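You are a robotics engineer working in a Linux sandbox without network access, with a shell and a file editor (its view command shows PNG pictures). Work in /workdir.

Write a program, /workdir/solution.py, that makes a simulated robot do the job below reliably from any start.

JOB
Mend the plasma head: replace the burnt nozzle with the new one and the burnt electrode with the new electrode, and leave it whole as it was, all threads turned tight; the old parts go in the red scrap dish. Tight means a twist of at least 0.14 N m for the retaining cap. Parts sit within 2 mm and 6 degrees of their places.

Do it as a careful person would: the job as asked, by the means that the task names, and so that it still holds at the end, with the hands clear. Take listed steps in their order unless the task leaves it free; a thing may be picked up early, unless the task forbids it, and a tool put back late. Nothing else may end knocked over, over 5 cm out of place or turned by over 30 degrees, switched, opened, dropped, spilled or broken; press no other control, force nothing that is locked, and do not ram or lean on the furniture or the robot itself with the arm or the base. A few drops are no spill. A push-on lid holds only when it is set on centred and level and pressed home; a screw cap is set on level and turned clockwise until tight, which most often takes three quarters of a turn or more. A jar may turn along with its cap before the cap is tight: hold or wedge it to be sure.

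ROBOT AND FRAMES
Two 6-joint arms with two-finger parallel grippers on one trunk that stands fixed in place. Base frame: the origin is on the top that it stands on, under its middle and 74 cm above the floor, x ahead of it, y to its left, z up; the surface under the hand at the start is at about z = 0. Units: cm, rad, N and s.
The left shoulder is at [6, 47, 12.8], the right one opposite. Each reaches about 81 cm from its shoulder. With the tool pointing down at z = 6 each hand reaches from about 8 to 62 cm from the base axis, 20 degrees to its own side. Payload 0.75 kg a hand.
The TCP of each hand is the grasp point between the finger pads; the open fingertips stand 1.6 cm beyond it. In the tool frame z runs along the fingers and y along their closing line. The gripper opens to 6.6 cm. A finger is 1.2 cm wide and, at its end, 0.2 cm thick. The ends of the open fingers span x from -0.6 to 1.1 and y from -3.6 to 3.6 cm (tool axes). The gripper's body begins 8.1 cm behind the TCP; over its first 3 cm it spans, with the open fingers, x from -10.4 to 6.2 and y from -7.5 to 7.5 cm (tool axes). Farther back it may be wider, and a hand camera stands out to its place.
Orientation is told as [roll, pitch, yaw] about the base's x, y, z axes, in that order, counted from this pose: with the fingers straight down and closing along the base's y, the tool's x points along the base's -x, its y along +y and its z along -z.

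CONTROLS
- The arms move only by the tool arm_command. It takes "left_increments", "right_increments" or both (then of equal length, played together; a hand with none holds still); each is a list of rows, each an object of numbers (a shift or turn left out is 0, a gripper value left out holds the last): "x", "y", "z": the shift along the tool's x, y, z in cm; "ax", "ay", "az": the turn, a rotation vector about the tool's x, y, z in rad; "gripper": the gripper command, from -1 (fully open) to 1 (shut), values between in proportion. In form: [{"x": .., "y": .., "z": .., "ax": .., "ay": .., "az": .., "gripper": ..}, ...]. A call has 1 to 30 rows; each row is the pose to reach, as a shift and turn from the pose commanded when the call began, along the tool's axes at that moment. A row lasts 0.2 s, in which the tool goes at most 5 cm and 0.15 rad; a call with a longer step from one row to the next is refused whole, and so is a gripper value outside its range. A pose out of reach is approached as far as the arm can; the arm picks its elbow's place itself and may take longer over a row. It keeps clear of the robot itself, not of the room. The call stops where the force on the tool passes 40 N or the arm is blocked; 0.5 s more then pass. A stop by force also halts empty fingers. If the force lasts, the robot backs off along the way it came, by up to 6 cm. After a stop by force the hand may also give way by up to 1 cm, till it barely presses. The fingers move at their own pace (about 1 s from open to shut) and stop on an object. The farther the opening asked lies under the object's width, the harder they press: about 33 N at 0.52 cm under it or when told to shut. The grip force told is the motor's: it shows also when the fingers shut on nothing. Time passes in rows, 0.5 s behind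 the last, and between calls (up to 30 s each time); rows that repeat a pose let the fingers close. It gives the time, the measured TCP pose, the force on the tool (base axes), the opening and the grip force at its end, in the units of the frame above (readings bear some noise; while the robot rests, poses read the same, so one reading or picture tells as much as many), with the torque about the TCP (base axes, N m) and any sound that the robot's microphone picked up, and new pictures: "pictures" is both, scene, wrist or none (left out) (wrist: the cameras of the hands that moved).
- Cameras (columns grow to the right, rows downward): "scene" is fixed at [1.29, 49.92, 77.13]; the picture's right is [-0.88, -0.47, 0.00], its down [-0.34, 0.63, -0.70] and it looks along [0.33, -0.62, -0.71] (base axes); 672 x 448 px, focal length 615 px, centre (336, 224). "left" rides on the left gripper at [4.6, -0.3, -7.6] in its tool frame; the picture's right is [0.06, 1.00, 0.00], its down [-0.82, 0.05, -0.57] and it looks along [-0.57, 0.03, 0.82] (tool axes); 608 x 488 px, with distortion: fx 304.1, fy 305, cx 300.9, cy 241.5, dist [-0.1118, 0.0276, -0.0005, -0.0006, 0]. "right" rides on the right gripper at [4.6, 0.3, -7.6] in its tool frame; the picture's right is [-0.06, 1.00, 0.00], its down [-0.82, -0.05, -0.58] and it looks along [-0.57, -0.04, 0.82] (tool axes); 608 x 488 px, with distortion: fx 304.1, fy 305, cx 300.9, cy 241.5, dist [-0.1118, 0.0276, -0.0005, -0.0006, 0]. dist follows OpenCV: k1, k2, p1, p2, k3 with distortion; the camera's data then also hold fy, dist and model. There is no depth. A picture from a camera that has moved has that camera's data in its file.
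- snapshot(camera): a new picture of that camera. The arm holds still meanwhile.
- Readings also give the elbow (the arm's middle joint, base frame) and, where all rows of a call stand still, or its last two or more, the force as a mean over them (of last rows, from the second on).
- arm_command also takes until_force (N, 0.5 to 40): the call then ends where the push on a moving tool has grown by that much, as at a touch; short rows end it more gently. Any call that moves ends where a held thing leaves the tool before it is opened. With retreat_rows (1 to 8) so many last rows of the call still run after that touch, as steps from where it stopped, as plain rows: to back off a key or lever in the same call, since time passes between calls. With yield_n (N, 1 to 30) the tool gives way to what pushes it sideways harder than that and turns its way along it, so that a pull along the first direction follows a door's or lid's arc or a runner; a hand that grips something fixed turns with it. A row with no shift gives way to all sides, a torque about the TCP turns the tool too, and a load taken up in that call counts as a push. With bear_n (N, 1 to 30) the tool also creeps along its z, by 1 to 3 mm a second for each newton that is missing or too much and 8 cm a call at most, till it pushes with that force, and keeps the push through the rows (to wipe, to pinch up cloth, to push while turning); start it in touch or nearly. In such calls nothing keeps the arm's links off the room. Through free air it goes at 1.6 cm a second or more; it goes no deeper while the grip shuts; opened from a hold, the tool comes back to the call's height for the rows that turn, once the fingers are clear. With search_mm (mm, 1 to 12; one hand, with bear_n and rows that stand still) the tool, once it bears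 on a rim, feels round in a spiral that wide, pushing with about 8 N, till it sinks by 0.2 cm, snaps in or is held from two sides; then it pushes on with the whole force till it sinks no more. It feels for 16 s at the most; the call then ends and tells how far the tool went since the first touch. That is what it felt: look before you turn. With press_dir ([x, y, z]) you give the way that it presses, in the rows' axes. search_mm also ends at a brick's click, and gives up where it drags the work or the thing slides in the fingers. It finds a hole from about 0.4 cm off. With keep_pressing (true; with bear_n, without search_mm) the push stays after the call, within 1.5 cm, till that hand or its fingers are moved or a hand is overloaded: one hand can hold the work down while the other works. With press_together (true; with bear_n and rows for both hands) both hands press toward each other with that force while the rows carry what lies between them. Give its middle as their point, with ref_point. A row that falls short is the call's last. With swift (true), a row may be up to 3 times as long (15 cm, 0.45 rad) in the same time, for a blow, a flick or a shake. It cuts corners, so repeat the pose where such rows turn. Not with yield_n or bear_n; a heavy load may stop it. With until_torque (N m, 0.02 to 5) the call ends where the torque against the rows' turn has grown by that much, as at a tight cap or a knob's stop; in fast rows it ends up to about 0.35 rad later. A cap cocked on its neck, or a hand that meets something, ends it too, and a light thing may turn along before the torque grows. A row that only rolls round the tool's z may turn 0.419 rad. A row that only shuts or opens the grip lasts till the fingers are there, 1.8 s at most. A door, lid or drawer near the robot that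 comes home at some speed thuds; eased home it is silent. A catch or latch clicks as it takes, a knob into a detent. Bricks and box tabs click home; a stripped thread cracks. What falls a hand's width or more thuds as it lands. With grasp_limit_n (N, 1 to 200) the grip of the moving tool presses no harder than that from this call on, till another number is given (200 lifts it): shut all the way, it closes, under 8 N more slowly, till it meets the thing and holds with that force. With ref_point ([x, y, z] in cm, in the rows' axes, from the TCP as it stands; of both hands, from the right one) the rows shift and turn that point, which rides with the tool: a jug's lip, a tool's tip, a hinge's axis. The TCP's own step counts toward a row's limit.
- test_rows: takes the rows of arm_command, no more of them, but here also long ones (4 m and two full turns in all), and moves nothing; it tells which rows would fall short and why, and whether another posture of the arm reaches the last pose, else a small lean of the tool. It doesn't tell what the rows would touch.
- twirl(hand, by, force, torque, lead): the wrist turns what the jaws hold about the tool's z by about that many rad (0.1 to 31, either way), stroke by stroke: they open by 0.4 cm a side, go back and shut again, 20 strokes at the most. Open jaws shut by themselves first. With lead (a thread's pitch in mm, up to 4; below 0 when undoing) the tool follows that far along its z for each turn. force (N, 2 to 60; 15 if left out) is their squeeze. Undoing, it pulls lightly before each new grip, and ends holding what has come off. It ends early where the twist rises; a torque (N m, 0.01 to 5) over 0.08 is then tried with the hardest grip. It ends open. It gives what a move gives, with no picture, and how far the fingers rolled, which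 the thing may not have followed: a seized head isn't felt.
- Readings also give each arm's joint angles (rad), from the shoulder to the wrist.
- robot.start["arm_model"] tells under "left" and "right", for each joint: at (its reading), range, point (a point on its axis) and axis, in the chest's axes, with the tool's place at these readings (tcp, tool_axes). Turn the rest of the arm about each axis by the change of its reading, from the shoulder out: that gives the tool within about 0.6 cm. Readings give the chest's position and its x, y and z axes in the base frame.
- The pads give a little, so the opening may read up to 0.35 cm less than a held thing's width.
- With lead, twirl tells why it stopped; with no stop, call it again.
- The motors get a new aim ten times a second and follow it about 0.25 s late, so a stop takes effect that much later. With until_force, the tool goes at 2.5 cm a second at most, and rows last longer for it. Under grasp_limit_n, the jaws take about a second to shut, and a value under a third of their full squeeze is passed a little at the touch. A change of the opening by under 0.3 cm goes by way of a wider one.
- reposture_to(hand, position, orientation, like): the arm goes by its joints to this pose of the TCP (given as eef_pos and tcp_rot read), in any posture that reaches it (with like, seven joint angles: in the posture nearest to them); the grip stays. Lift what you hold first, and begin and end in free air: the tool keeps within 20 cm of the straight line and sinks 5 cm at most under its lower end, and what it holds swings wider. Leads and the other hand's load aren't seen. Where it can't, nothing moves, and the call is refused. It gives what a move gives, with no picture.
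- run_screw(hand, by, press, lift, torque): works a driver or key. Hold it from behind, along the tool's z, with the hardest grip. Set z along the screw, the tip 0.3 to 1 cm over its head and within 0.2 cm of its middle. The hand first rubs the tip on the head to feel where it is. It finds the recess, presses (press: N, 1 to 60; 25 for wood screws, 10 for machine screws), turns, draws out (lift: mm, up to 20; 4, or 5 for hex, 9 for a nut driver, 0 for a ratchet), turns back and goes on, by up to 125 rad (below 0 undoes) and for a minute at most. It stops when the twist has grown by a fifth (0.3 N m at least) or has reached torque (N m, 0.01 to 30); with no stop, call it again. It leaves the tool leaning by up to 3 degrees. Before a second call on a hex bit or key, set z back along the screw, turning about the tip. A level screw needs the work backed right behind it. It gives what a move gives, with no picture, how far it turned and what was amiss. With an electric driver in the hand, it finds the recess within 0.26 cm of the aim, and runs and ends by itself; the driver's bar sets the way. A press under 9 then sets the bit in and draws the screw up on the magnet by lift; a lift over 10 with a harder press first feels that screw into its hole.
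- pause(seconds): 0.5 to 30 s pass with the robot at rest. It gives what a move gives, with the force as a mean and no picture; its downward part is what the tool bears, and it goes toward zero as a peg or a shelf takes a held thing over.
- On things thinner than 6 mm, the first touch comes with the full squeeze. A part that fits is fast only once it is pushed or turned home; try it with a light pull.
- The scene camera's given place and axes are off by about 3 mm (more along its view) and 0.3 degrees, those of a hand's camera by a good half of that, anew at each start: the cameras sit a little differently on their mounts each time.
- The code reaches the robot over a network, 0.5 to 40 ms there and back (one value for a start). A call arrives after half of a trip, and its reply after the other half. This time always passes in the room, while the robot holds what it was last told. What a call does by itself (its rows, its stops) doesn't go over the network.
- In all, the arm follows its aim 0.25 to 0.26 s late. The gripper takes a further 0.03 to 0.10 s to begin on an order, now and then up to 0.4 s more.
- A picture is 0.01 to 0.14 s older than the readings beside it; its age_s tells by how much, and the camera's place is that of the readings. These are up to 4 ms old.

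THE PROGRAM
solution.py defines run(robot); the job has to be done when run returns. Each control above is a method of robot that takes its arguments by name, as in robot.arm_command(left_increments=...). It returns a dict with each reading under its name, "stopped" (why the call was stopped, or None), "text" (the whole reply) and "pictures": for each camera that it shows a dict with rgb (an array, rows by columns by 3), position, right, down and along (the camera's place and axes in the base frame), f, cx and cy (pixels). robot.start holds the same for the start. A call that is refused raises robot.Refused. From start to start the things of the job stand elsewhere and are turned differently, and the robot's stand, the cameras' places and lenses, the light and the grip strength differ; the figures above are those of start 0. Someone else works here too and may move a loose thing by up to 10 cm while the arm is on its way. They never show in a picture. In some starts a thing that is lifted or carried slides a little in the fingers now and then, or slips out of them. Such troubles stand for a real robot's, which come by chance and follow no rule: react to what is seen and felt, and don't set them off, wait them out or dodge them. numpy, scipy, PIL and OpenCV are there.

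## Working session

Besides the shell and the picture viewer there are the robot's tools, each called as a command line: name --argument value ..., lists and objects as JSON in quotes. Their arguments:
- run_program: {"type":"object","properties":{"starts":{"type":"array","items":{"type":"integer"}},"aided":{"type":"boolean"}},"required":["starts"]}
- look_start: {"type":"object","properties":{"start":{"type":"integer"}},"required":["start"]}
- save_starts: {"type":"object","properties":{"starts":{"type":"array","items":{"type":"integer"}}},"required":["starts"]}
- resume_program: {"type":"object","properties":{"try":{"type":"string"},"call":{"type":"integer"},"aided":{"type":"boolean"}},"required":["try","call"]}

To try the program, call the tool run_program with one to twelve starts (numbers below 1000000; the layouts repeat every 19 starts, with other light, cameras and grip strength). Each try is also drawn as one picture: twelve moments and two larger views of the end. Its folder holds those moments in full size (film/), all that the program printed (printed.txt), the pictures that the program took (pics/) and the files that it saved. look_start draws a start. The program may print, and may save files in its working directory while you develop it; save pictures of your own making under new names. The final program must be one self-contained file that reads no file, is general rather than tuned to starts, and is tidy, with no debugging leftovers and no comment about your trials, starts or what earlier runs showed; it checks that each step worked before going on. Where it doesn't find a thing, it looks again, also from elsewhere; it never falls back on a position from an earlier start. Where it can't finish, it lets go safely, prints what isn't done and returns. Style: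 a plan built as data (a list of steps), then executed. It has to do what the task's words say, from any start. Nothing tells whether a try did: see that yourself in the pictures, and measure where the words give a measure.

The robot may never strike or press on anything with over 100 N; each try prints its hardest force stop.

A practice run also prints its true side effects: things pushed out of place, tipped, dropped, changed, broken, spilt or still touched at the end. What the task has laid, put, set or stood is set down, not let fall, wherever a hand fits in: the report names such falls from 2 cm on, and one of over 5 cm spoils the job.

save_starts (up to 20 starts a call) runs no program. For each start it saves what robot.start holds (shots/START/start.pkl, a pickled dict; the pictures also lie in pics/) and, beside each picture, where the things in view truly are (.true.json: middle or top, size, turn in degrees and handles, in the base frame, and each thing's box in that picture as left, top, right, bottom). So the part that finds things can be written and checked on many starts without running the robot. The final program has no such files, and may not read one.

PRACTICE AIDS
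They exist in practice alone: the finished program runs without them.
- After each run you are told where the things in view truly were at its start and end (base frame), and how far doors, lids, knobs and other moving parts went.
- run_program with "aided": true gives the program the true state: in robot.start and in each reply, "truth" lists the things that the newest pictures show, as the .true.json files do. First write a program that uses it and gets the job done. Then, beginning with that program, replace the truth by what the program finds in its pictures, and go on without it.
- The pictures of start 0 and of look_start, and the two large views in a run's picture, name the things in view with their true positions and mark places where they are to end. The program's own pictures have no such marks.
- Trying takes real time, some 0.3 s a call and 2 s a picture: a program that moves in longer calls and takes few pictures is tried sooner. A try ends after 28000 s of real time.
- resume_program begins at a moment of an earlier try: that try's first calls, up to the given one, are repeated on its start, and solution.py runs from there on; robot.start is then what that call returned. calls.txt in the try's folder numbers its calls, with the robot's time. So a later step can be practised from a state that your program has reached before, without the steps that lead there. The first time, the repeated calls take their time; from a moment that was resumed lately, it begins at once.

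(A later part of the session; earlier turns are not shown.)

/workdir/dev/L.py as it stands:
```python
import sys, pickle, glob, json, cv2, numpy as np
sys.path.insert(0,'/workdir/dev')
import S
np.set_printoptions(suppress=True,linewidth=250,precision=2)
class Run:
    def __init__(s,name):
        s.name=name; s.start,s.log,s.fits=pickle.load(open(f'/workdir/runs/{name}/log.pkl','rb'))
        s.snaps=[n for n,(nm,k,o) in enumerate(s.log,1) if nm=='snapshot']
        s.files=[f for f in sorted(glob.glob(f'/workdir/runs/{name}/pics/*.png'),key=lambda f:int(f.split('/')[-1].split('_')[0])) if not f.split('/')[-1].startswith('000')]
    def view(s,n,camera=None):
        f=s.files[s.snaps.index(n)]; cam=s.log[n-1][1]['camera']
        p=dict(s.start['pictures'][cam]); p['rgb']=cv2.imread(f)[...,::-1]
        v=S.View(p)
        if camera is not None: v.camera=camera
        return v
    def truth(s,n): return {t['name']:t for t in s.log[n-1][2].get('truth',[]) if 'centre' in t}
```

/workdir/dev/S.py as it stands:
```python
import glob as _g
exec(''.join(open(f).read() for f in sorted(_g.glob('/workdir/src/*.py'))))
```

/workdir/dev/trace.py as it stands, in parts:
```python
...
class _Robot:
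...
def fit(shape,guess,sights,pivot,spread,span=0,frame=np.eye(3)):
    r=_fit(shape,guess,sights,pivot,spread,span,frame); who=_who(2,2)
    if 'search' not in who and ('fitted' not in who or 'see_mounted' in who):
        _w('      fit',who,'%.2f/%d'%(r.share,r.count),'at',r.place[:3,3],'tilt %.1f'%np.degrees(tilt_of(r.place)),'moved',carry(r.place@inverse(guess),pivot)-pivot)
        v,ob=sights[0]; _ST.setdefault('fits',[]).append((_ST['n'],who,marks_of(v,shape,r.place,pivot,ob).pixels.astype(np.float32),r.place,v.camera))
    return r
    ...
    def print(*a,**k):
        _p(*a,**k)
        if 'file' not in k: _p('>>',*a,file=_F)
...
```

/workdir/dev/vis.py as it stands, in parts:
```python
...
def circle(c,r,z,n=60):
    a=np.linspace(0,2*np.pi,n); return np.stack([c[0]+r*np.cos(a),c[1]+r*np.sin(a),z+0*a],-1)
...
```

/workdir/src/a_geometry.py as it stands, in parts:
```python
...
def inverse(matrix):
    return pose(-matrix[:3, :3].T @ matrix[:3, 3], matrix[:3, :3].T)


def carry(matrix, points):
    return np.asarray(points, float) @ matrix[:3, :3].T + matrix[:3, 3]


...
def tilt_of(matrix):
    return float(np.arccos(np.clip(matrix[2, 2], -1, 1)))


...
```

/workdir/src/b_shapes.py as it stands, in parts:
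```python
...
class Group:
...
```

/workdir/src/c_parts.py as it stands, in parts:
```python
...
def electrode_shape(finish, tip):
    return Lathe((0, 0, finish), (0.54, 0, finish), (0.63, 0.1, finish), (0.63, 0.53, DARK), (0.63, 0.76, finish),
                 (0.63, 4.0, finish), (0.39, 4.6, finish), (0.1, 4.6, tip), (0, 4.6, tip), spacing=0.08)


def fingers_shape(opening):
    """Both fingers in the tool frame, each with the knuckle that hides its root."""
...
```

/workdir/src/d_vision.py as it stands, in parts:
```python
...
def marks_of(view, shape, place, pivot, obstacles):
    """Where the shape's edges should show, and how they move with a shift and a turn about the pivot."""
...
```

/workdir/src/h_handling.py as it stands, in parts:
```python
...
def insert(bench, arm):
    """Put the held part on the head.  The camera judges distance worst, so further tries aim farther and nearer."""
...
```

View /workdir/view/a.png

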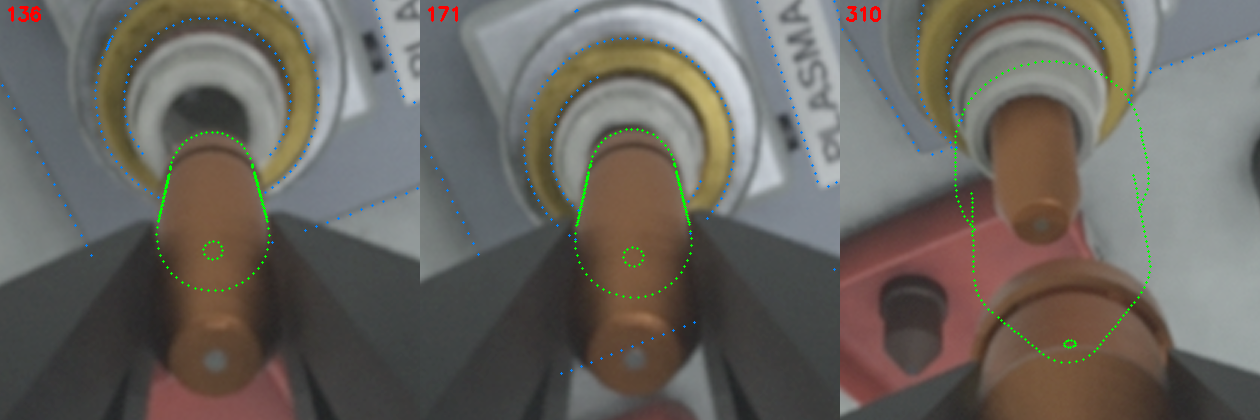

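```bash
cd /workdir && grep "calibrate" runs/016_start15/trace.txt | cut -c1-140; cat > /tmp/r.py <<'EOF'
import sys; sys.path.insert(0,'/workdir/dev')
from L import *
r=Run('016_start15'); tiles=[]
for f in r.fits:
    if not f[1].startswith('see_held') or f[0] not in (136,202): continue
    n,_,_,place,cam,tool,g0,opening,head=f; v=r.view(n,cam); shp=S.electrode_shape(S.COPPER,S.PLAIN)
    print(n,'g0',g0[:3,3],g0[:3,2],'tilt of last',np.degrees(S.tilt_of(tool@g0)))
    for th in (0,0.4):
        ob=[(S.Group(S.HEAD,S.SWIRL_RING),head),(S.fingers_shape(opening-th),tool)]
        g=S.fit(shp,tool@g0,[(v,ob)],S.carry(tool,S.PINCH),[0.25,0.05,0.25,0.04,0.07,0.002],0,tool[:3,:3]); gr=S.inverse(tool)@g.place
        print('  ',th,g.share,g.count,g.total,gr[:3,3],gr[:3,2])
    im=np.clip(v.rgb*1.3,0,255).astype(np.uint8)[...,::-1].copy(); im=cv2.resize(im[100:340,190:410],None,fx=3,fy=3,interpolation=cv2.INTER_CUBIC)
    for shape,pl,col in ((shp,tool@g0,(255,0,0)),(shp,g.place,(0,255,0)),(S.fingers_shape(opening),tool,(0,0,255))):
        for p in S.marks_of(v,shape,pl,pl[:3,3],ob if shape is shp else ()).pixels: cv2.circle(im,tuple(np.round((p-(190,100))*3+1).astype(int)),1,col,-1)
    tiles.append(im)
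cv2.imwrite('view/a.png',np.hstack(tiles))
EOF
python3 /tmp/r.py
```

```text
      fit calibrate_camera<__init__ 0.89/167 at [32.64 13.39 26.13] tilt 179.3 moved [-0.2   0.05  0.3 ]
      fit calibrate_camera<__init__ 0.90/169 at [ 33.57 -11.03  25.99] tilt 179.3 moved [-0.01  0.14  0.16]
      fit calibrate_camera<survey 0.89/166 at [32.03 44.97 26.13] tilt 179.8 moved [-0.  0.  0.]
      fit calibrate_camera<survey 0.88/166 at [ 31.94 -44.94  26.01] tilt 179.8 moved [ 0. -0. -0.]
136 g0 [0.22 0.   4.17] [ 0.03 -0.   -1.  ] tilt of last 1.4777029283075829
   0 0.4645161290322581 72 155 [ 0.34 -0.02  4.24] [-0.  0. -1.]
   0.4 0.5869565217391305 54 92 [ 0.34 -0.02  4.24] [-0.    0.01 -1.  ]
202 g0 [0.36 0.   4.19] [ 0.01 -0.   -1.  ] tilt of last 0.23765146143368743
   0 0.47096774193548385 73 155 [ 0.34 -0.03  4.11] [ 0.    0.01 -1.  ]
   0.4 0.6043956043956044 55 91 [ 0.34 -0.03  4.12] [ 0.    0.01 -1.  ]
```

View /workdir/view/a.png

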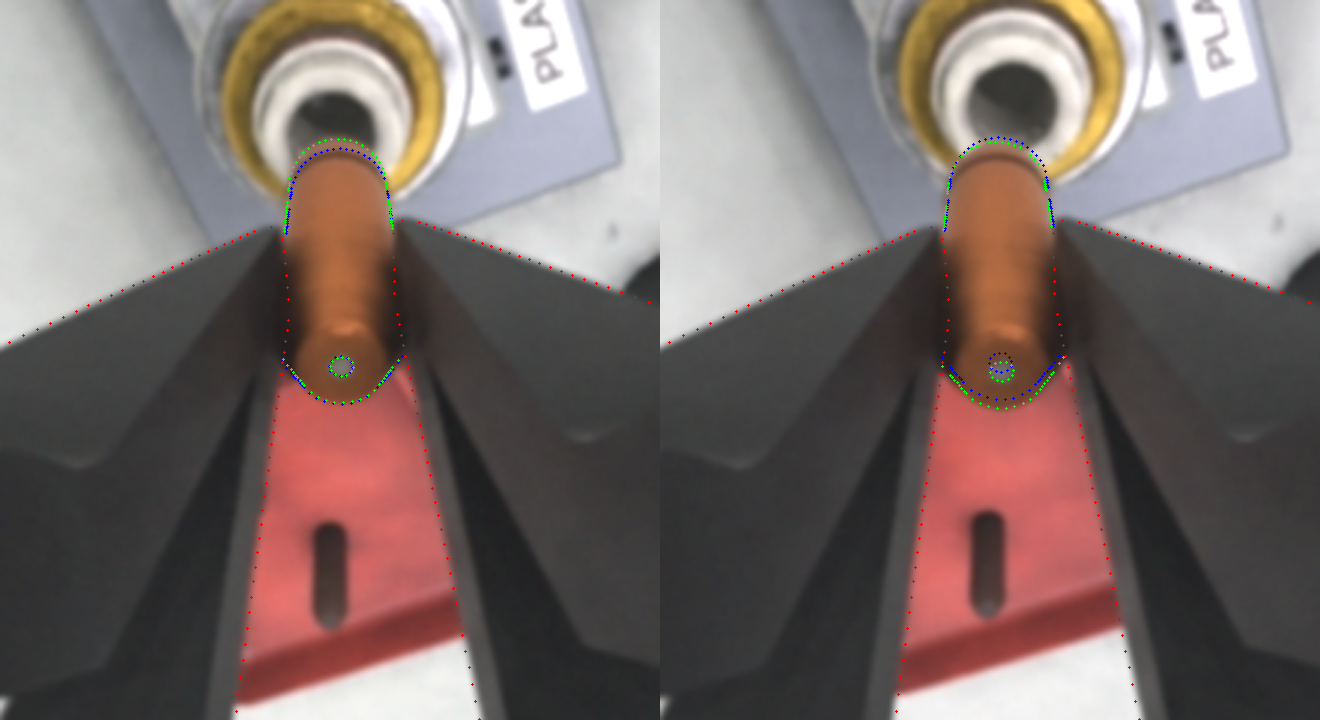

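```bash
cd /workdir && wc -l src/*.py && cat src/a_geometry.py src/b_shapes.py src/c_parts.py
```

```text
  110 src/a_geometry.py
  169 src/b_shapes.py
  138 src/c_parts.py
  190 src/d_vision.py
   56 src/e_finding.py
  273 src/f_arm.py
  287 src/g_bench.py
  267 src/h_handling.py
   73 src/i_turning.py
  153 src/j_plan.py
 1716 total
"""Mend the plasma head: new electrode and nozzle in, burnt ones in the scrap dish, cap tight.

Units are cm, rad and N.  Poses are 4 x 4 matrices in the base frame.  The arms' readings are only
roughly true, so every fine move is worked out from a model of the part fitted to a fresh picture.
"""
from collections import namedtuple
from contextlib import suppress
from itertools import islice, product

import cv2
import numpy as np
from scipy.spatial.transform import Rotation

UP = np.array([0.0, 0.0, 1.0])
TOOL_DOWN = np.diag([-1.0, 1.0, -1.0])


# ------------------------------------------------------------------------------------------ geometry

def pose(position=(0, 0, 0), rotation=None):
    matrix = np.eye(4)
    matrix[:3, 3] = position
    if rotation is not None:
        matrix[:3, :3] = rotation
    return matrix


def turn(vector):
    return cv2.Rodrigues(np.array(vector, float))[0]


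def turn_of(rotation):
    return Rotation.from_matrix(rotation).as_rotvec()


def squared(axes):
    """The nearest true rotation to axes that were given in rounded numbers."""
    return Rotation.from_matrix(axes).as_matrix()


def inverse(matrix):
    return pose(-matrix[:3, :3].T @ matrix[:3, 3], matrix[:3, :3].T)


def carry(matrix, points):
    return np.asarray(points, float) @ matrix[:3, :3].T + matrix[:3, 3]


def unit(vectors):
    vectors = np.asarray(vectors, float)
    return vectors / np.maximum(np.linalg.norm(vectors, axis=-1, keepdims=True), 1e-12)


def shifted(matrix, shift):
    return pose(shift) @ matrix


def turned_about(matrix, vector, pivot):
    rotation = turn(vector)
    return pose(pivot - rotation @ pivot, rotation) @ matrix


def angle_between(start, end):
    return float(np.linalg.norm(turn_of(end[:3, :3] @ start[:3, :3].T)))


def between(start, end, share):
    """The pose that share of the way along the straight move from start to end."""
    rotation = turn(share * turn_of(end[:3, :3] @ start[:3, :3].T)) @ start[:3, :3]
    return pose(start[:3, 3] + share * (end[:3, 3] - start[:3, 3]), rotation)


def stepped(start, end, longest, widest):
    """The straight move from start to end in equal steps of no more than that length and angle."""
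    length = np.linalg.norm(end[:3, 3] - start[:3, 3])
    count = int(np.ceil(max(length / longest, angle_between(start, end) / widest, 1e-3)))
    return [between(start, end, (index + 1) / count) for index in range(count)]


def turn_onto(source, target):
    """The smallest rotation vector that takes one direction to another."""
    axis = np.cross(source, target)
    return unit(axis) * np.arctan2(np.linalg.norm(axis), np.dot(source, target))


def heading(yaw):
    return np.array([np.cos(yaw), np.sin(yaw), 0.0])


def bearing(start, end):
    return float(np.arctan2(end[1] - start[1], end[0] - start[0]))


def wrapped(angle):
    return (angle + np.pi) % (2 * np.pi) - np.pi


def tool_rotation(yaw, lean):
    """Fingers down, then leaning so that their tips point towards the heading yaw."""
    return turn(yaw * UP) @ turn([0, -lean, 0]) @ TOOL_DOWN


def tilt_of(matrix):
    return float(np.arccos(np.clip(matrix[2, 2], -1, 1)))


def apart(a, b):
    return float(np.hypot(a[0] - b[0], a[1] - b[1]))


# -------------------------------------------------------------------------------------------- shapes

# Each finish is the mix of red, green and blue in which it stands out from what lies around it.
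PLAIN = np.zeros(3)
DARK = -np.ones(3) / 3
WHITE = np.ones(3) / 3
BRASS = np.array([0.0, 1.0, -1.0])
COPPER = np.array([1.2, -0.9, -0.3])
RED = np.array([1.0, -1.0, 0.0])
SLATE = np.array([-1.3, -0.9, 1.7])
NARROWEST_BAND = 0.008

Edges = namedtuple("Edges", "points along inward finish")


def joined(parts):
    return Edges(*(np.concatenate(field) for field in zip(*parts)))


class Lathe:
    """A turned part. The profile lists (radius, height, finish of the face that follows), going up
    the outside and down the bore."""

    def __init__(self, *profile, spacing=0.14):
        self.corners = np.array([corner[:2] for corner in profile], float)
        self.finishes = [corner[2] for corner in profile]
        self.spacing = spacing
        self.height = self.corners[:, 1].max()
        self.radius = self.corners[:, 0].max()
        self.section = np.zeros((int(self.height * 50) + 3, int(self.radius * 50) + 3), np.uint8)
        mirrored = np.round(self.corners * 50).astype(np.int32)
        cv2.fillPoly(self.section, [mirrored], 1)
        self.section = cv2.erode(self.section, np.ones((5, 5), np.uint8))

    def holds(self, points):
        rows = np.clip(np.round(points[..., 2] * 50), -1, len(self.section) - 1).astype(int)
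        columns = np.minimum(np.hypot(points[..., 0], points[..., 1]) * 50 + 0.5, self.section.shape[1] - 1)
        return self.section[rows, columns.astype(int)] > 0

    def edges(self, eye):
        faces = unit(np.roll(self.corners, -1, axis=0) - self.corners)
        found = []
        for index in range(len(self.corners)):
            found += [self._rim(index, faces, eye), self._flanks(index, faces, eye)]
        return joined(part for part in found if part)

    def _rim(self, index, faces, eye):
        radius, height = self.corners[index]
        before, after = self.finishes[index - 1], self.finishes[index]
        if radius < 0.05 or not (before.any() or after.any()):
            return None
        angles = np.linspace(0, 2 * np.pi, max(12, int(2 * np.pi * radius / self.spacing)), endpoint=False)
        outward = np.stack([np.cos(angles), np.sin(angles), 0 * angles], axis=1)
        points = radius * outward + height * UP
        sight = unit(eye - points)
        (ar, az), (br, bz) = faces[index - 1], faces[index]
        sees_before = np.sum((az * outward - ar * UP) * sight, axis=1) > 0
        sees_after = np.sum((bz * outward - br * UP) * sight, axis=1) > 0
        both = sees_before & sees_after
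        finish = np.where(both[:, None], after - before, np.where(sees_after[:, None], after, before))
        inward = np.where(sees_after[:, None], br * outward + bz * UP, -ar * outward - az * UP)
        convex = ar * bz - az * br > 0
        keep = (both | (convex & (sees_before | sees_after))) & finish.any(axis=1)
        along = np.cross(UP, outward)
        across = unit(np.cross(along, sight)) / np.linalg.norm(eye - points, axis=1)[:, None]
        for face in filter(self._is_band, (index - 1, index)):
            dr, dz = self.corners[face + 1] - self.corners[face]
            keep &= np.abs(np.sum((dr * outward + dz * UP) * across, axis=1)) > NARROWEST_BAND
        return Edges(points[keep], along[keep], inward[keep], finish[keep])

    def _is_band(self, face):
        finishes = self.finishes[face - 1:face + 2]
        return len(finishes) == 3 and (finishes[0] == finishes[2]).all() and (finishes[0] != finishes[1]).any()

    def _flanks(self, index, faces, eye):
        (radius, height), (dr, dz) = self.corners[index], faces[index]
        length = np.linalg.norm(self.corners[(index + 1) % len(self.corners)] - self.corners[index])
        if dz < 0.2 or length < 0.3 or not self.finishes[index].any():
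            return None
        cosine = (radius + dr / dz * (eye[2] - height)) / max(np.hypot(eye[0], eye[1]), 1e-6)
        if abs(cosine) > 0.97:
            return None
        steps = np.arange(0.1, length - 0.05, self.spacing)[:, None]
        ones = np.ones_like(steps)
        sides = []
        for sign in (-1, 1):
            outward = heading(np.arctan2(eye[1], eye[0]) + sign * np.arccos(cosine))
            along = dr * outward + dz * UP
            sides.append(Edges(radius * outward + height * UP + steps * along, ones * along,
                               ones * (dr * UP - dz * outward), ones * self.finishes[index]))
        return joined(sides)


class Prism:
    """A convex solid between two polygons, of which only the outline is looked for."""

    def __init__(self, bottom, top, finish=PLAIN, spacing=0.35):
        bottom, top = np.array(bottom, float), np.array(top, float)
        count = len(bottom)
        self.middle = (bottom.mean(axis=0) + top.mean(axis=0)) / 2
        following = np.roll(np.arange(count), -1)
        normals = np.vstack([np.cross(bottom[following] - bottom, top - bottom),
                             np.cross(bottom[1] - bottom[0], bottom[2] - bottom[0]),
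                             np.cross(top[1] - top[0], top[2] - top[0])])
        anchors = np.vstack([bottom, bottom[:1], top[:1]])
        self.normals = unit(normals) * np.sign(np.sum(normals * (anchors - self.middle), axis=1))[:, None]
        self.offsets = np.sum(self.normals * anchors, axis=1)
        self.seams = []
        for i, j in enumerate(following):
            self.seams += [(bottom[i], bottom[j], i, count), (top[i], top[j], i, count + 1),
                           (bottom[j], top[j], i, j)]
        self.finish, self.spacing = finish, spacing

    def holds(self, points):
        return (points @ self.normals.T < self.offsets - 0.04).all(axis=-1)

    def edges(self, eye):
        facing = self.normals @ eye > self.offsets
        return joined(segment(a, b, self.middle, self.finish, self.spacing)
                      for a, b, one, other in self.seams if facing[one] != facing[other])


class Decal:
    """A flat patch of another finish."""

    def __init__(self, corners, finish, spacing=0.25):
        corners = np.array(corners, float)
        self.outline = joined(segment(a, b, corners.mean(axis=0), finish, spacing)
                              for a, b in zip(corners, np.roll(corners, -1, axis=0)))

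    def holds(self, points):
        return np.zeros(points.shape[:-1], bool)

    def edges(self, eye):
        return self.outline


class Group:
    def __init__(self, *members):
        self.members = [member if isinstance(member, tuple) else (member, np.eye(4)) for member in members]

    def holds(self, points):
        return np.any([shape.holds(carry(inverse(place), points)) for shape, place in self.members], axis=0)

    def edges(self, eye):
        return joined(placed(shape.edges(carry(inverse(place), eye)), place) for shape, place in self.members)


def placed(edges, place):
    rotation = place[:3, :3].T
    return Edges(carry(place, edges.points), edges.along @ rotation, edges.inward @ rotation, edges.finish)


def segment(start, end, inside, finish, spacing):
    count = max(1, int(np.linalg.norm(end - start) / spacing)) if finish.any() else 0
    points = start + (end - start) * ((np.arange(count) + 1) / (count + 1))[:, None]
    ones = np.ones((count, 1))
    return Edges(points, ones * unit(end - start), unit(inside - points), ones * finish)


def rectangle(x0, x1, y0, y1, z):
    return [(x0, y0, z), (x1, y0, z), (x1, y1, z), (x0, y1, z)]


def box(half_x, half_y, z0, z1, finish=PLAIN):
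    return Prism(rectangle(-half_x, half_x, -half_y, half_y, z0),
                 rectangle(-half_x, half_x, -half_y, half_y, z1), finish)


# --------------------------------------------------------------------------------------------- parts

Tint = namedtuple("Tint", "hues saturation values")
COPPER_TINT = Tint((12, 33), 0.36, (0.17, 2))
BRASS_TINT = Tint((34, 54), 0.36, (0.17, 2))
RED_TINT = Tint((-14, 10), 0.33, (0.17, 2))
BURNT_TINT = Tint((-30, 45), 0.08, (0.04, 0.3))

BASE_PLATE = (7.02, 6.02, 1.38)
HEAD = Group(
    box(*BASE_PLATE[:2], 0, BASE_PLATE[2], SLATE),
    Decal(rectangle(-4.56, 4.56, -5.88, -3.96, 1.39), WHITE),
    box(3.5, 3.5, 1, 5),
    Lathe((0, 5, PLAIN), (2.5, 5, PLAIN), (2.52, 8.01, DARK), (2.52, 8.81, PLAIN), (2.5, 10, PLAIN),
          (1.87, 10.13, BRASS), (1.87, 11.12, BRASS), (1.79, 11.2, BRASS), (1.385, 11.2, PLAIN),
          (1.385, 10, PLAIN), (0, 10, PLAIN)))
SWIRL_RING = Lathe((0.73, 10, PLAIN), (1.25, 10, PLAIN), (1.28, 11.51, RED), (1.28, 11.75, PLAIN),
                   (1.25, 11.9, PLAIN), (1.05, 11.9, PLAIN), (1.05, 12.8, PLAIN), (0.8, 12.8, DARK / 2),
                   (0.73, 12.68, DARK / 2))
CAP = Lathe((1.85, 0, PLAIN), (2.45, 0, DARK), (2.45, 2.89, DARK), (2.41, 2.91, BRASS), (1.73, 4.4, BRASS),
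            (1.3, 4.4, BRASS), (1.3, 3.42, PLAIN), (1.85, 2.9, PLAIN))
CAP_SCREWED_HOME = 10.1
DISH = Prism(rectangle(-6.1, 6.1, -6.1, 6.1, 0.1), rectangle(-6.5, 6.5, -6.5, 6.5, 2.8), RED)
DISH_FLOOR = 0.4


def nozzle_shape(finish):
    return Lathe((0, 0, PLAIN), (1.38, 0, finish), (1.465, 0.08, finish), (1.465, 0.96, finish),
                 (1.225, 1.04, finish), (1.225, 2.82, finish), (0.38, 4.035, finish), (0.075, 4.035, DARK),
                 (0, 4.035, DARK), spacing=0.1)


def electrode_shape(finish, tip):
    return Lathe((0, 0, finish), (0.54, 0, finish), (0.63, 0.1, finish), (0.63, 0.53, DARK), (0.63, 0.76, finish),
                 (0.63, 4.0, finish), (0.39, 4.6, finish), (0.1, 4.6, tip), (0, 4.6, tip), spacing=0.08)


def fingers_shape(opening):
    """Both fingers in the tool frame, each with the knuckle that hides its root."""
    members = []
    for side in (-1, 1):
        def section(x0, x1, y0, y1, z):
            return rectangle(x0, x1, side * (opening / 2 + y0), side * (opening / 2 + y1), z)
        members += [Prism(section(-0.11, 0.87, -0.01, 0.2, 1.6), section(-2.33, 2.04, 0.6, 3.03, -4.5), DARK, 0.15),
                    Prism(section(-2.33, 3.2, 0.6, 4.5, -5.2), section(-2.33, 3.2, 0.6, 4.5, -6.2))]
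    return Group(*members)


def rings(corners):
    return np.array([radius * heading(angle) + height * UP
                     for radius, height in corners for angle in np.arange(16) * np.pi / 8])


THREAD_PATCH = rings([(1.87, 10.1), (1.87, 11.2)])


def upright(yaws=(0,)):
    return [pose(rotation=turn(yaw * UP)) for yaw in yaws]


def lying(shape, droop):
    """The poses of a turned part on its side, with its tip that far down."""
    side = pose(rotation=turn([0, np.pi / 2 + droop, 0]))
    side[2, 3] = -carry(side, rings(shape.corners))[:, 2].min()
    return [spin @ side for spin in upright(np.arange(24) * np.pi / 12)]


class Thing:
    """Something on the bench.  The patch outlines its tinted region; the rests are the ways it can stand."""

    def __init__(self, name, shape, tint, patch, rests, slack, least_fill):
        self.name, self.shape, self.tint, self.patch, self.rests = name, shape, tint, np.array(patch), rests
        self.slack, self.least_fill = slack, least_fill
        self.place = None

    @property
    def position(self):
        return self.place[:3, 3]


class Part(Thing):
    """A piece of the head.  Its foot goes in by way of the stops, which are heights in free air, and the pushes,
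    where the head guides it, and ends at the seat.  The pinch is the height on the part at which it is held.
    The righting is the tool's lean to take it off its side, and that to leave it on its foot."""

    def __init__(self, name, shape, tint, patch, stops, pushes, seat, pinch, width, squeeze, righting, droop=0.0):
        super().__init__(name, shape, tint, rings(patch), upright(), slack=1.0, least_fill=0.4)
        self.stops, self.pushes, self.seat = stops, pushes, seat
        self.pinch, self.width, self.squeeze = pinch, width, squeeze
        self.righting, self.droop = righting, droop

    @property
    def middle(self):
        return carry(self.place, self.shape.height / 2 * UP)

    @property
    def is_burnt(self):
        return self.tint is BURNT_TINT

    @property
    def is_hollow(self):
        return self.width > 2

    @property
    def is_lying(self):
        return tilt_of(self.place) > 1

    def may_have_fallen(self):
        self.rests = upright() + lying(self.shape, self.droop)


def nozzle(name, finish, tint):
    shape = nozzle_shape(finish)
    return Part(name, shape, tint, shape.corners, stops=(15.6, 13.9, 13.2), pushes=(12.45, 11.85), seat=11.9,
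                pinch=1.8, width=2.5, squeeze=15, righting=(-0.62, 0.8), droop=0.128)


def electrode(name, finish, tint, pinch):
    shape = electrode_shape(finish, PLAIN if finish is COPPER else finish)
    return Part(name, shape, tint, shape.corners, stops=(14.0, 13.2), pushes=(12.3, 11.3, 10.5), seat=10.0,
                pinch=pinch, width=1.3, squeeze=15, righting=(-0.6, 0.97))


def retaining_cap():
    return Part("retaining cap", CAP, BRASS_TINT, CAP.corners[3:5], stops=(16.9, 14.6, 13.3),
                pushes=(12.0, 11.1, 10.5), seat=10.55, pinch=1.4, width=4.9, squeeze=20, righting=(-0.65, 0.7))


def plasma_head():
    return Thing("plasma head", HEAD, BRASS_TINT, THREAD_PATCH, upright(np.arange(24) * np.pi / 12), slack=2.0,
                 least_fill=0.15)


def scrap_dish():
    return Thing("scrap dish", DISH, RED_TINT, rectangle(-6.5, 6.5, -6.5, 6.5, 2.8) + rectangle(-6, 6, -6, 6, 0),
                 upright(np.arange(8) * np.pi / 16), slack=4.5, least_fill=0.25)
```

```bash
cd /workdir && cat src/d_vision.py src/e_finding.py
```

```text
# -------------------------------------------------------------------------------------------- vision

class View:
    """One picture with its camera."""

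    def __init__(self, picture):
        rgb = np.asarray(picture["rgb"])[..., :3].astype(np.float32)
        axes = np.array([picture["right"], picture["down"], picture["along"]], float).T
        self.camera = pose(picture["position"], squared(axes))
        self.focal = np.array([picture["f"], picture.get("fy", picture["f"])], float)
        self.centre = np.array([picture["cx"], picture["cy"]], float)
        self.lens = np.array(picture.get("dist", np.zeros(5)), float)
        self.size = np.array(rgb.shape[1::-1])
        self.rgb = cv2.GaussianBlur(rgb * (170 / self._grey(rgb)), (0, 0), 0.7)
        self.smooth = cv2.GaussianBlur(self.rgb, (0, 0), 1.5)
        self.hsv = cv2.cvtColor(self.rgb / 255, cv2.COLOR_RGB2HSV)

    @staticmethod
    def _grey(rgb):
        pixels = rgb[::4, ::4].reshape(-1, 3) + 1
        top, low = pixels.max(axis=1), pixels.min(axis=1)
        pale = (low > 0.72 * top) & (top < 250) & (top > 0.6 * np.percentile(top, 90))
        return np.median(pixels[pale] if pale.sum() > 50 else pixels, axis=0)

    def project(self, points):
        local = carry(inverse(self.camera), points)
        depth = np.maximum(local[..., 2], 0.5)
        x, y = np.clip(local[..., 0] / depth, -2, 2), np.clip(local[..., 1] / depth, -2, 2)
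        k1, k2, p1, p2, k3 = self.lens
        r2 = x * x + y * y
        radial = 1 + r2 * (k1 + r2 * (k2 + r2 * k3))
        return np.stack([x * radial + 2 * p1 * x * y + p2 * (r2 + 2 * x * x),
                         y * radial + 2 * p2 * x * y + p1 * (r2 + 2 * y * y)], axis=-1) * self.focal + self.centre

    def rays(self, pixels):
        flat = (np.asarray(pixels, float).reshape(-1, 1, 2) - self.centre) / self.focal
        flat = cv2.undistortPoints(flat, np.eye(3), self.lens).reshape(-1, 2)
        return unit(np.c_[flat, np.ones(len(flat))] @ self.camera[:3, :3].T)

    def on_level(self, pixels, height):
        rays, eye = self.rays(pixels), self.camera[:3, 3]
        return eye + rays * ((height - eye[2]) / np.minimum(rays[:, 2], -1e-3))[:, None]

    def scale_at(self, point):
        """Pixels to the cm."""
        return self.focal[0] / max(carry(inverse(self.camera), point)[2], 1.0)

    def shows(self, pixels, margin=3):
        return ((pixels > margin) & (pixels < self.size - 1 - margin)).all(axis=-1)

    def sample(self, pixels, image=None):
        return cv2.remap(self.rgb if image is None else image, pixels.astype(np.float32), None,
                         cv2.INTER_LINEAR, borderMode=cv2.BORDER_REPLICATE)


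STEPS_FROM_POINT = np.r_[0.12, 0.25, 0.4, 0.6, np.arange(0.85, 14, 0.4)]
STEPS_FROM_EYE = np.arange(3, 12, 0.5)
Marks = namedtuple("Marks", "pixels normals finish slopes")


class Fit(namedtuple("Fit", "place count total")):
    """A fitted pose, with how many of the marks that should show lie on edges."""

    @property
    def share(self):
        return self.count / max(self.total, 1)

    @property
    def merit(self):
        return self.count - 0.7 * (self.total - self.count)


def hidden(points, eye, obstacles):
    reach = np.linalg.norm(eye - points, axis=1)[:, None]
    steps = np.c_[np.minimum(STEPS_FROM_POINT, reach - 1.0), np.maximum(reach - STEPS_FROM_EYE, 1.0)]
    path = points[:, None] + unit(eye - points)[:, None] * steps[..., None]
    blocked = np.zeros(len(points), bool)
    for shape, place in obstacles:
        blocked |= shape.holds(carry(inverse(place), path)).any(axis=1)
    return blocked


def marks_of(view, shape, place, pivot, obstacles):
    """Where the shape's edges should show, and how they move with a shift and a turn about the pivot."""
    eye = view.camera[:3, 3]
    edges = placed(shape.edges(carry(inverse(place), eye)), place)
    pixels = view.project(edges.points)
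    keep = view.shows(pixels)
    keep[keep] = ~hidden(edges.points[keep], eye, [(shape, place), *obstacles])
    edges, pixels = Edges(*(field[keep] for field in edges)), pixels[keep]
    moves = np.stack([(view.project(edges.points + 1e-3 * axis) - pixels) / 1e-3 for axis in np.eye(3)], axis=2)
    along = unit(np.einsum("nij,nj->ni", moves, edges.along))
    normals = along[:, ::-1] * [-1, 1]
    normals *= np.sign(np.einsum("ni,nij,nj->n", normals, moves, edges.inward))[:, None]
    slopes = np.einsum("ni,nij->nj", normals, moves)
    return Marks(pixels, normals, edges.finish, np.c_[slopes, np.cross(edges.points - pivot, slopes)])


def edge_offsets(view, marks, width):
    """For each mark, the offset along its normal to the likeliest edge, and that edge's weight."""
    steps = np.arange(-np.ceil(2.5 * width) - 2, np.ceil(2.5 * width) + 2.1, 0.5)
    along = marks.normals[:, ::-1] * [-1, 1]
    line = marks.pixels[:, None] + marks.normals[:, None] * steps[:, None]
    colours = sum(view.sample(line + side * along[:, None]) for side in (-1, 0, 1)) / 3
    profile = np.einsum("nsc,nc->ns", colours, marks.finish)
    rise = (profile[:, 3:] - profile[:, :-3]) / 1.5
    left, middle, right = rise[:, :-2], rise[:, 1:-1], rise[:, 2:]
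    where = steps[2:-3] + 0.25 + 0.25 * (left - right) / np.minimum(left - 2 * middle + right, -1e-6)
    strength = np.where((middle >= left) & (middle > right), np.clip((middle - 2) / 10, 0, None), 0)
    score = np.sqrt(strength) * np.exp(-0.5 * np.minimum((where / width) ** 2, 60))
    rows, best = np.arange(len(score)), score.argmax(axis=1)
    weight = np.minimum(strength[rows, best], 1)
    return np.where(weight > 0, where[rows, best], 0), weight


def best_shifts(view, marks, span, count):
    """The shifts in the picture, within the span, that lay most marks on edges, each with its score."""
    smooth = view.smooth
    pick = slice(None, None, max(1, len(marks.pixels) // 150))
    pixels, normals, finish = marks.pixels[pick], marks.normals[pick], marks.finish[pick]
    steps = np.arange(-span, span + 1, 2.0)
    grid = np.stack(np.meshgrid(steps, steps), axis=-1).reshape(-1, 2)
    spots = pixels[:, None] + grid
    rise = view.sample(spots + 1.5 * normals[:, None], smooth) - view.sample(spots - 1.5 * normals[:, None], smooth)
    score = np.tanh(np.einsum("nsc,nc->ns", rise, finish) / 20).clip(-0.2, 1).mean(axis=0)
    score *= 1 - 0.15 * np.sum(grid ** 2, axis=1) / span ** 2
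    table = score.reshape(len(steps), -1).astype(np.float32)
    peaks = np.flatnonzero(table >= cv2.dilate(table, np.ones((5, 5), np.uint8)))
    return [(score[peak], grid[peak]) for peak in peaks[np.argsort(-score[peaks])[:count]]]


def shortlist(view, shape, guesses, obstacles, slack, count):
    """The guesses whose outlines best meet edges once shifted by up to the slack, each with that span in pixels."""
    trials = []
    for guess in guesses:
        marks = marks_of(view, shape, guess, guess[:3, 3], obstacles)
        if len(marks.pixels) > 20:
            span = min(4 + slack * view.scale_at(guess[:3, 3]), 50)
            trials.append((best_shifts(view, marks, span, 1)[0][0], guess, span))
    return [trial[1:] for trial in sorted(trials, key=lambda trial: -trial[0])[:count]]


def refine(shape, start, guess, sights, pivot, information, widths):
    """Pull a shape onto the edges in the pictures, held back towards the guess by the information."""
    place = start
    for width in widths:
        centre = carry(place @ inverse(guess), pivot)
        rows = []
        for view, obstacles in sights:
            marks = marks_of(view, shape, place, centre, obstacles)
            if len(marks.pixels):
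                rows.append((marks.slopes, *edge_offsets(view, marks, width)))
        if not rows:
            return Fit(guess, 0, 0)
        slopes, offsets, weights = (np.concatenate(column) for column in zip(*rows))
        so_far = np.r_[centre - pivot, turn_of(place[:3, :3] @ guess[:3, :3].T)]
        step = np.zeros(6)
        for scale in (1.2 * width, 0.7 * width, 0.5 * width):
            trust = weights / (1 + ((offsets - slopes @ step) / scale) ** 2) ** 2 / (1.5 * width) ** 2
            normal = slopes.T @ (slopes * trust[:, None]) + information
            step = np.linalg.solve(normal, slopes.T @ (trust * offsets) - information @ so_far)
        place = shifted(turned_about(place, step[3:], centre), step[:3])
    agreeing = (np.abs(offsets - slopes @ step) < 1.0) & (weights > 0.15)
    return Fit(place, int(agreeing.sum()), len(agreeing))


def fit(shape, guess, sights, pivot, spread, span=0, frame=np.eye(3)):
    """Fit a shape to pictures, each given with the obstacles that may hide it.  The spread tells how far
    the guess may be off, as three shifts and three turns about the pivot, along the axes of the frame."""
    axes = np.kron(np.eye(2), frame)
    information = axes @ np.diag(1 / np.square(spread)) @ axes.T
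    starts = [guess]
    view, obstacles = sights[0]
    marks = marks_of(view, shape, guess, pivot, obstacles)
    if span and len(marks.pixels) > 10:
        normal = marks.slopes.T @ marks.slopes + 10 * information
        steps = [np.linalg.solve(normal, marks.slopes.T @ (marks.normals @ shift))
                 for _, shift in best_shifts(view, marks, span, 3)]
        starts = [shifted(turned_about(guess, step[3:], pivot), step[:3]) for step in steps]
        starts.insert(1, guess)
    best = None
    for start in starts:
        result = refine(shape, start, guess, sights, pivot, information, (5, 4, 3, 2, 1.4, 1, 1))
        if best is None or result.merit > best.merit:
            best = result
        if best.share > 0.7:
            break
    return best


# ------------------------------------------------------------------------------------------- finding

BENCH_X, BENCH_Y = (0.0, 50.0), (-48.0, 48.0)
LEAST_SHARE, SURE_SHARE = 0.45, 0.7


def on_bench(point):
    return BENCH_X[0] < point[0] < BENCH_X[1] and BENCH_Y[0] < point[1] < BENCH_Y[1]


def convincing(found, least_count=40):
    return found.share > LEAST_SHARE and found.count > least_count


def blobs(view, tint):
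    """The middle and the area, in pixels, of each region of that tint."""
    hue, saturation, value = np.moveaxis(view.hsv, 2, 0)
    mask = (((hue - tint.hues[0]) % 360 < tint.hues[1] - tint.hues[0]) & (saturation > tint.saturation)
            & (value > tint.values[0]) & (value < tint.values[1]))
    mask = cv2.morphologyEx(mask.astype(np.uint8), cv2.MORPH_CLOSE, np.ones((3, 3), np.uint8))
    _, _, stats, middles = cv2.connectedComponentsWithStats(mask)
    return [(middle, area) for middle, area in zip(middles[1:], stats[1:, cv2.CC_STAT_AREA]) if area >= 10]


def guesses(view, thing, ground):
    """The poses in which the thing would make one of the blobs.  The ground tells the height of what is under it."""
    for pixel, area in blobs(view, thing.tint):
        for rest in thing.rests:
            middle = carry(rest, thing.patch.mean(axis=0))
            spot = view.on_level(pixel, middle[2] + ground(view.on_level(pixel, middle[2])[0]))[0]
            if on_bench(spot):
                guess = shifted(rest, spot - middle)
                outline = cv2.convexHull(view.project(carry(guess, thing.patch)).astype(np.float32))
                fill = area / max(cv2.contourArea(outline), 1.0)
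                if thing.least_fill < fill < 1.6:
                    yield guess


def search(view, thing, obstacles=(), ground=lambda point: 0.0):
    """The fits of a thing anywhere in a picture, the best first."""
    spread = [thing.slack, thing.slack, 0.4, 0.02, 0.02, 0.2]
    trials = shortlist(view, thing.shape, guesses(view, thing, ground), (), thing.slack, 8)
    fits = [fit(thing.shape, guess, [(view, obstacles)], guess[:3, 3], spread, span) for guess, span in trials]
    return sorted(filter(convincing, fits), key=lambda found: -found.merit)


def room_map(view, points):
    """For a grid of points on the bench, 1 cm apart, how far the nearest thing or hidden place is."""
    pixels = view.project(points)
    _, saturation, value = np.moveaxis(view.sample(pixels, view.hsv), 2, 0)
    plain = view.shows(pixels) & (saturation < 0.14)
    level = np.median(value[plain]) if plain.any() else 1.0
    plain &= (value > 0.62 * level) & (value < 1.25 * level)
    return cv2.distanceTransform(np.pad(plain, 1).astype(np.uint8), cv2.DIST_L2, 5)[1:-1, 1:-1]
```

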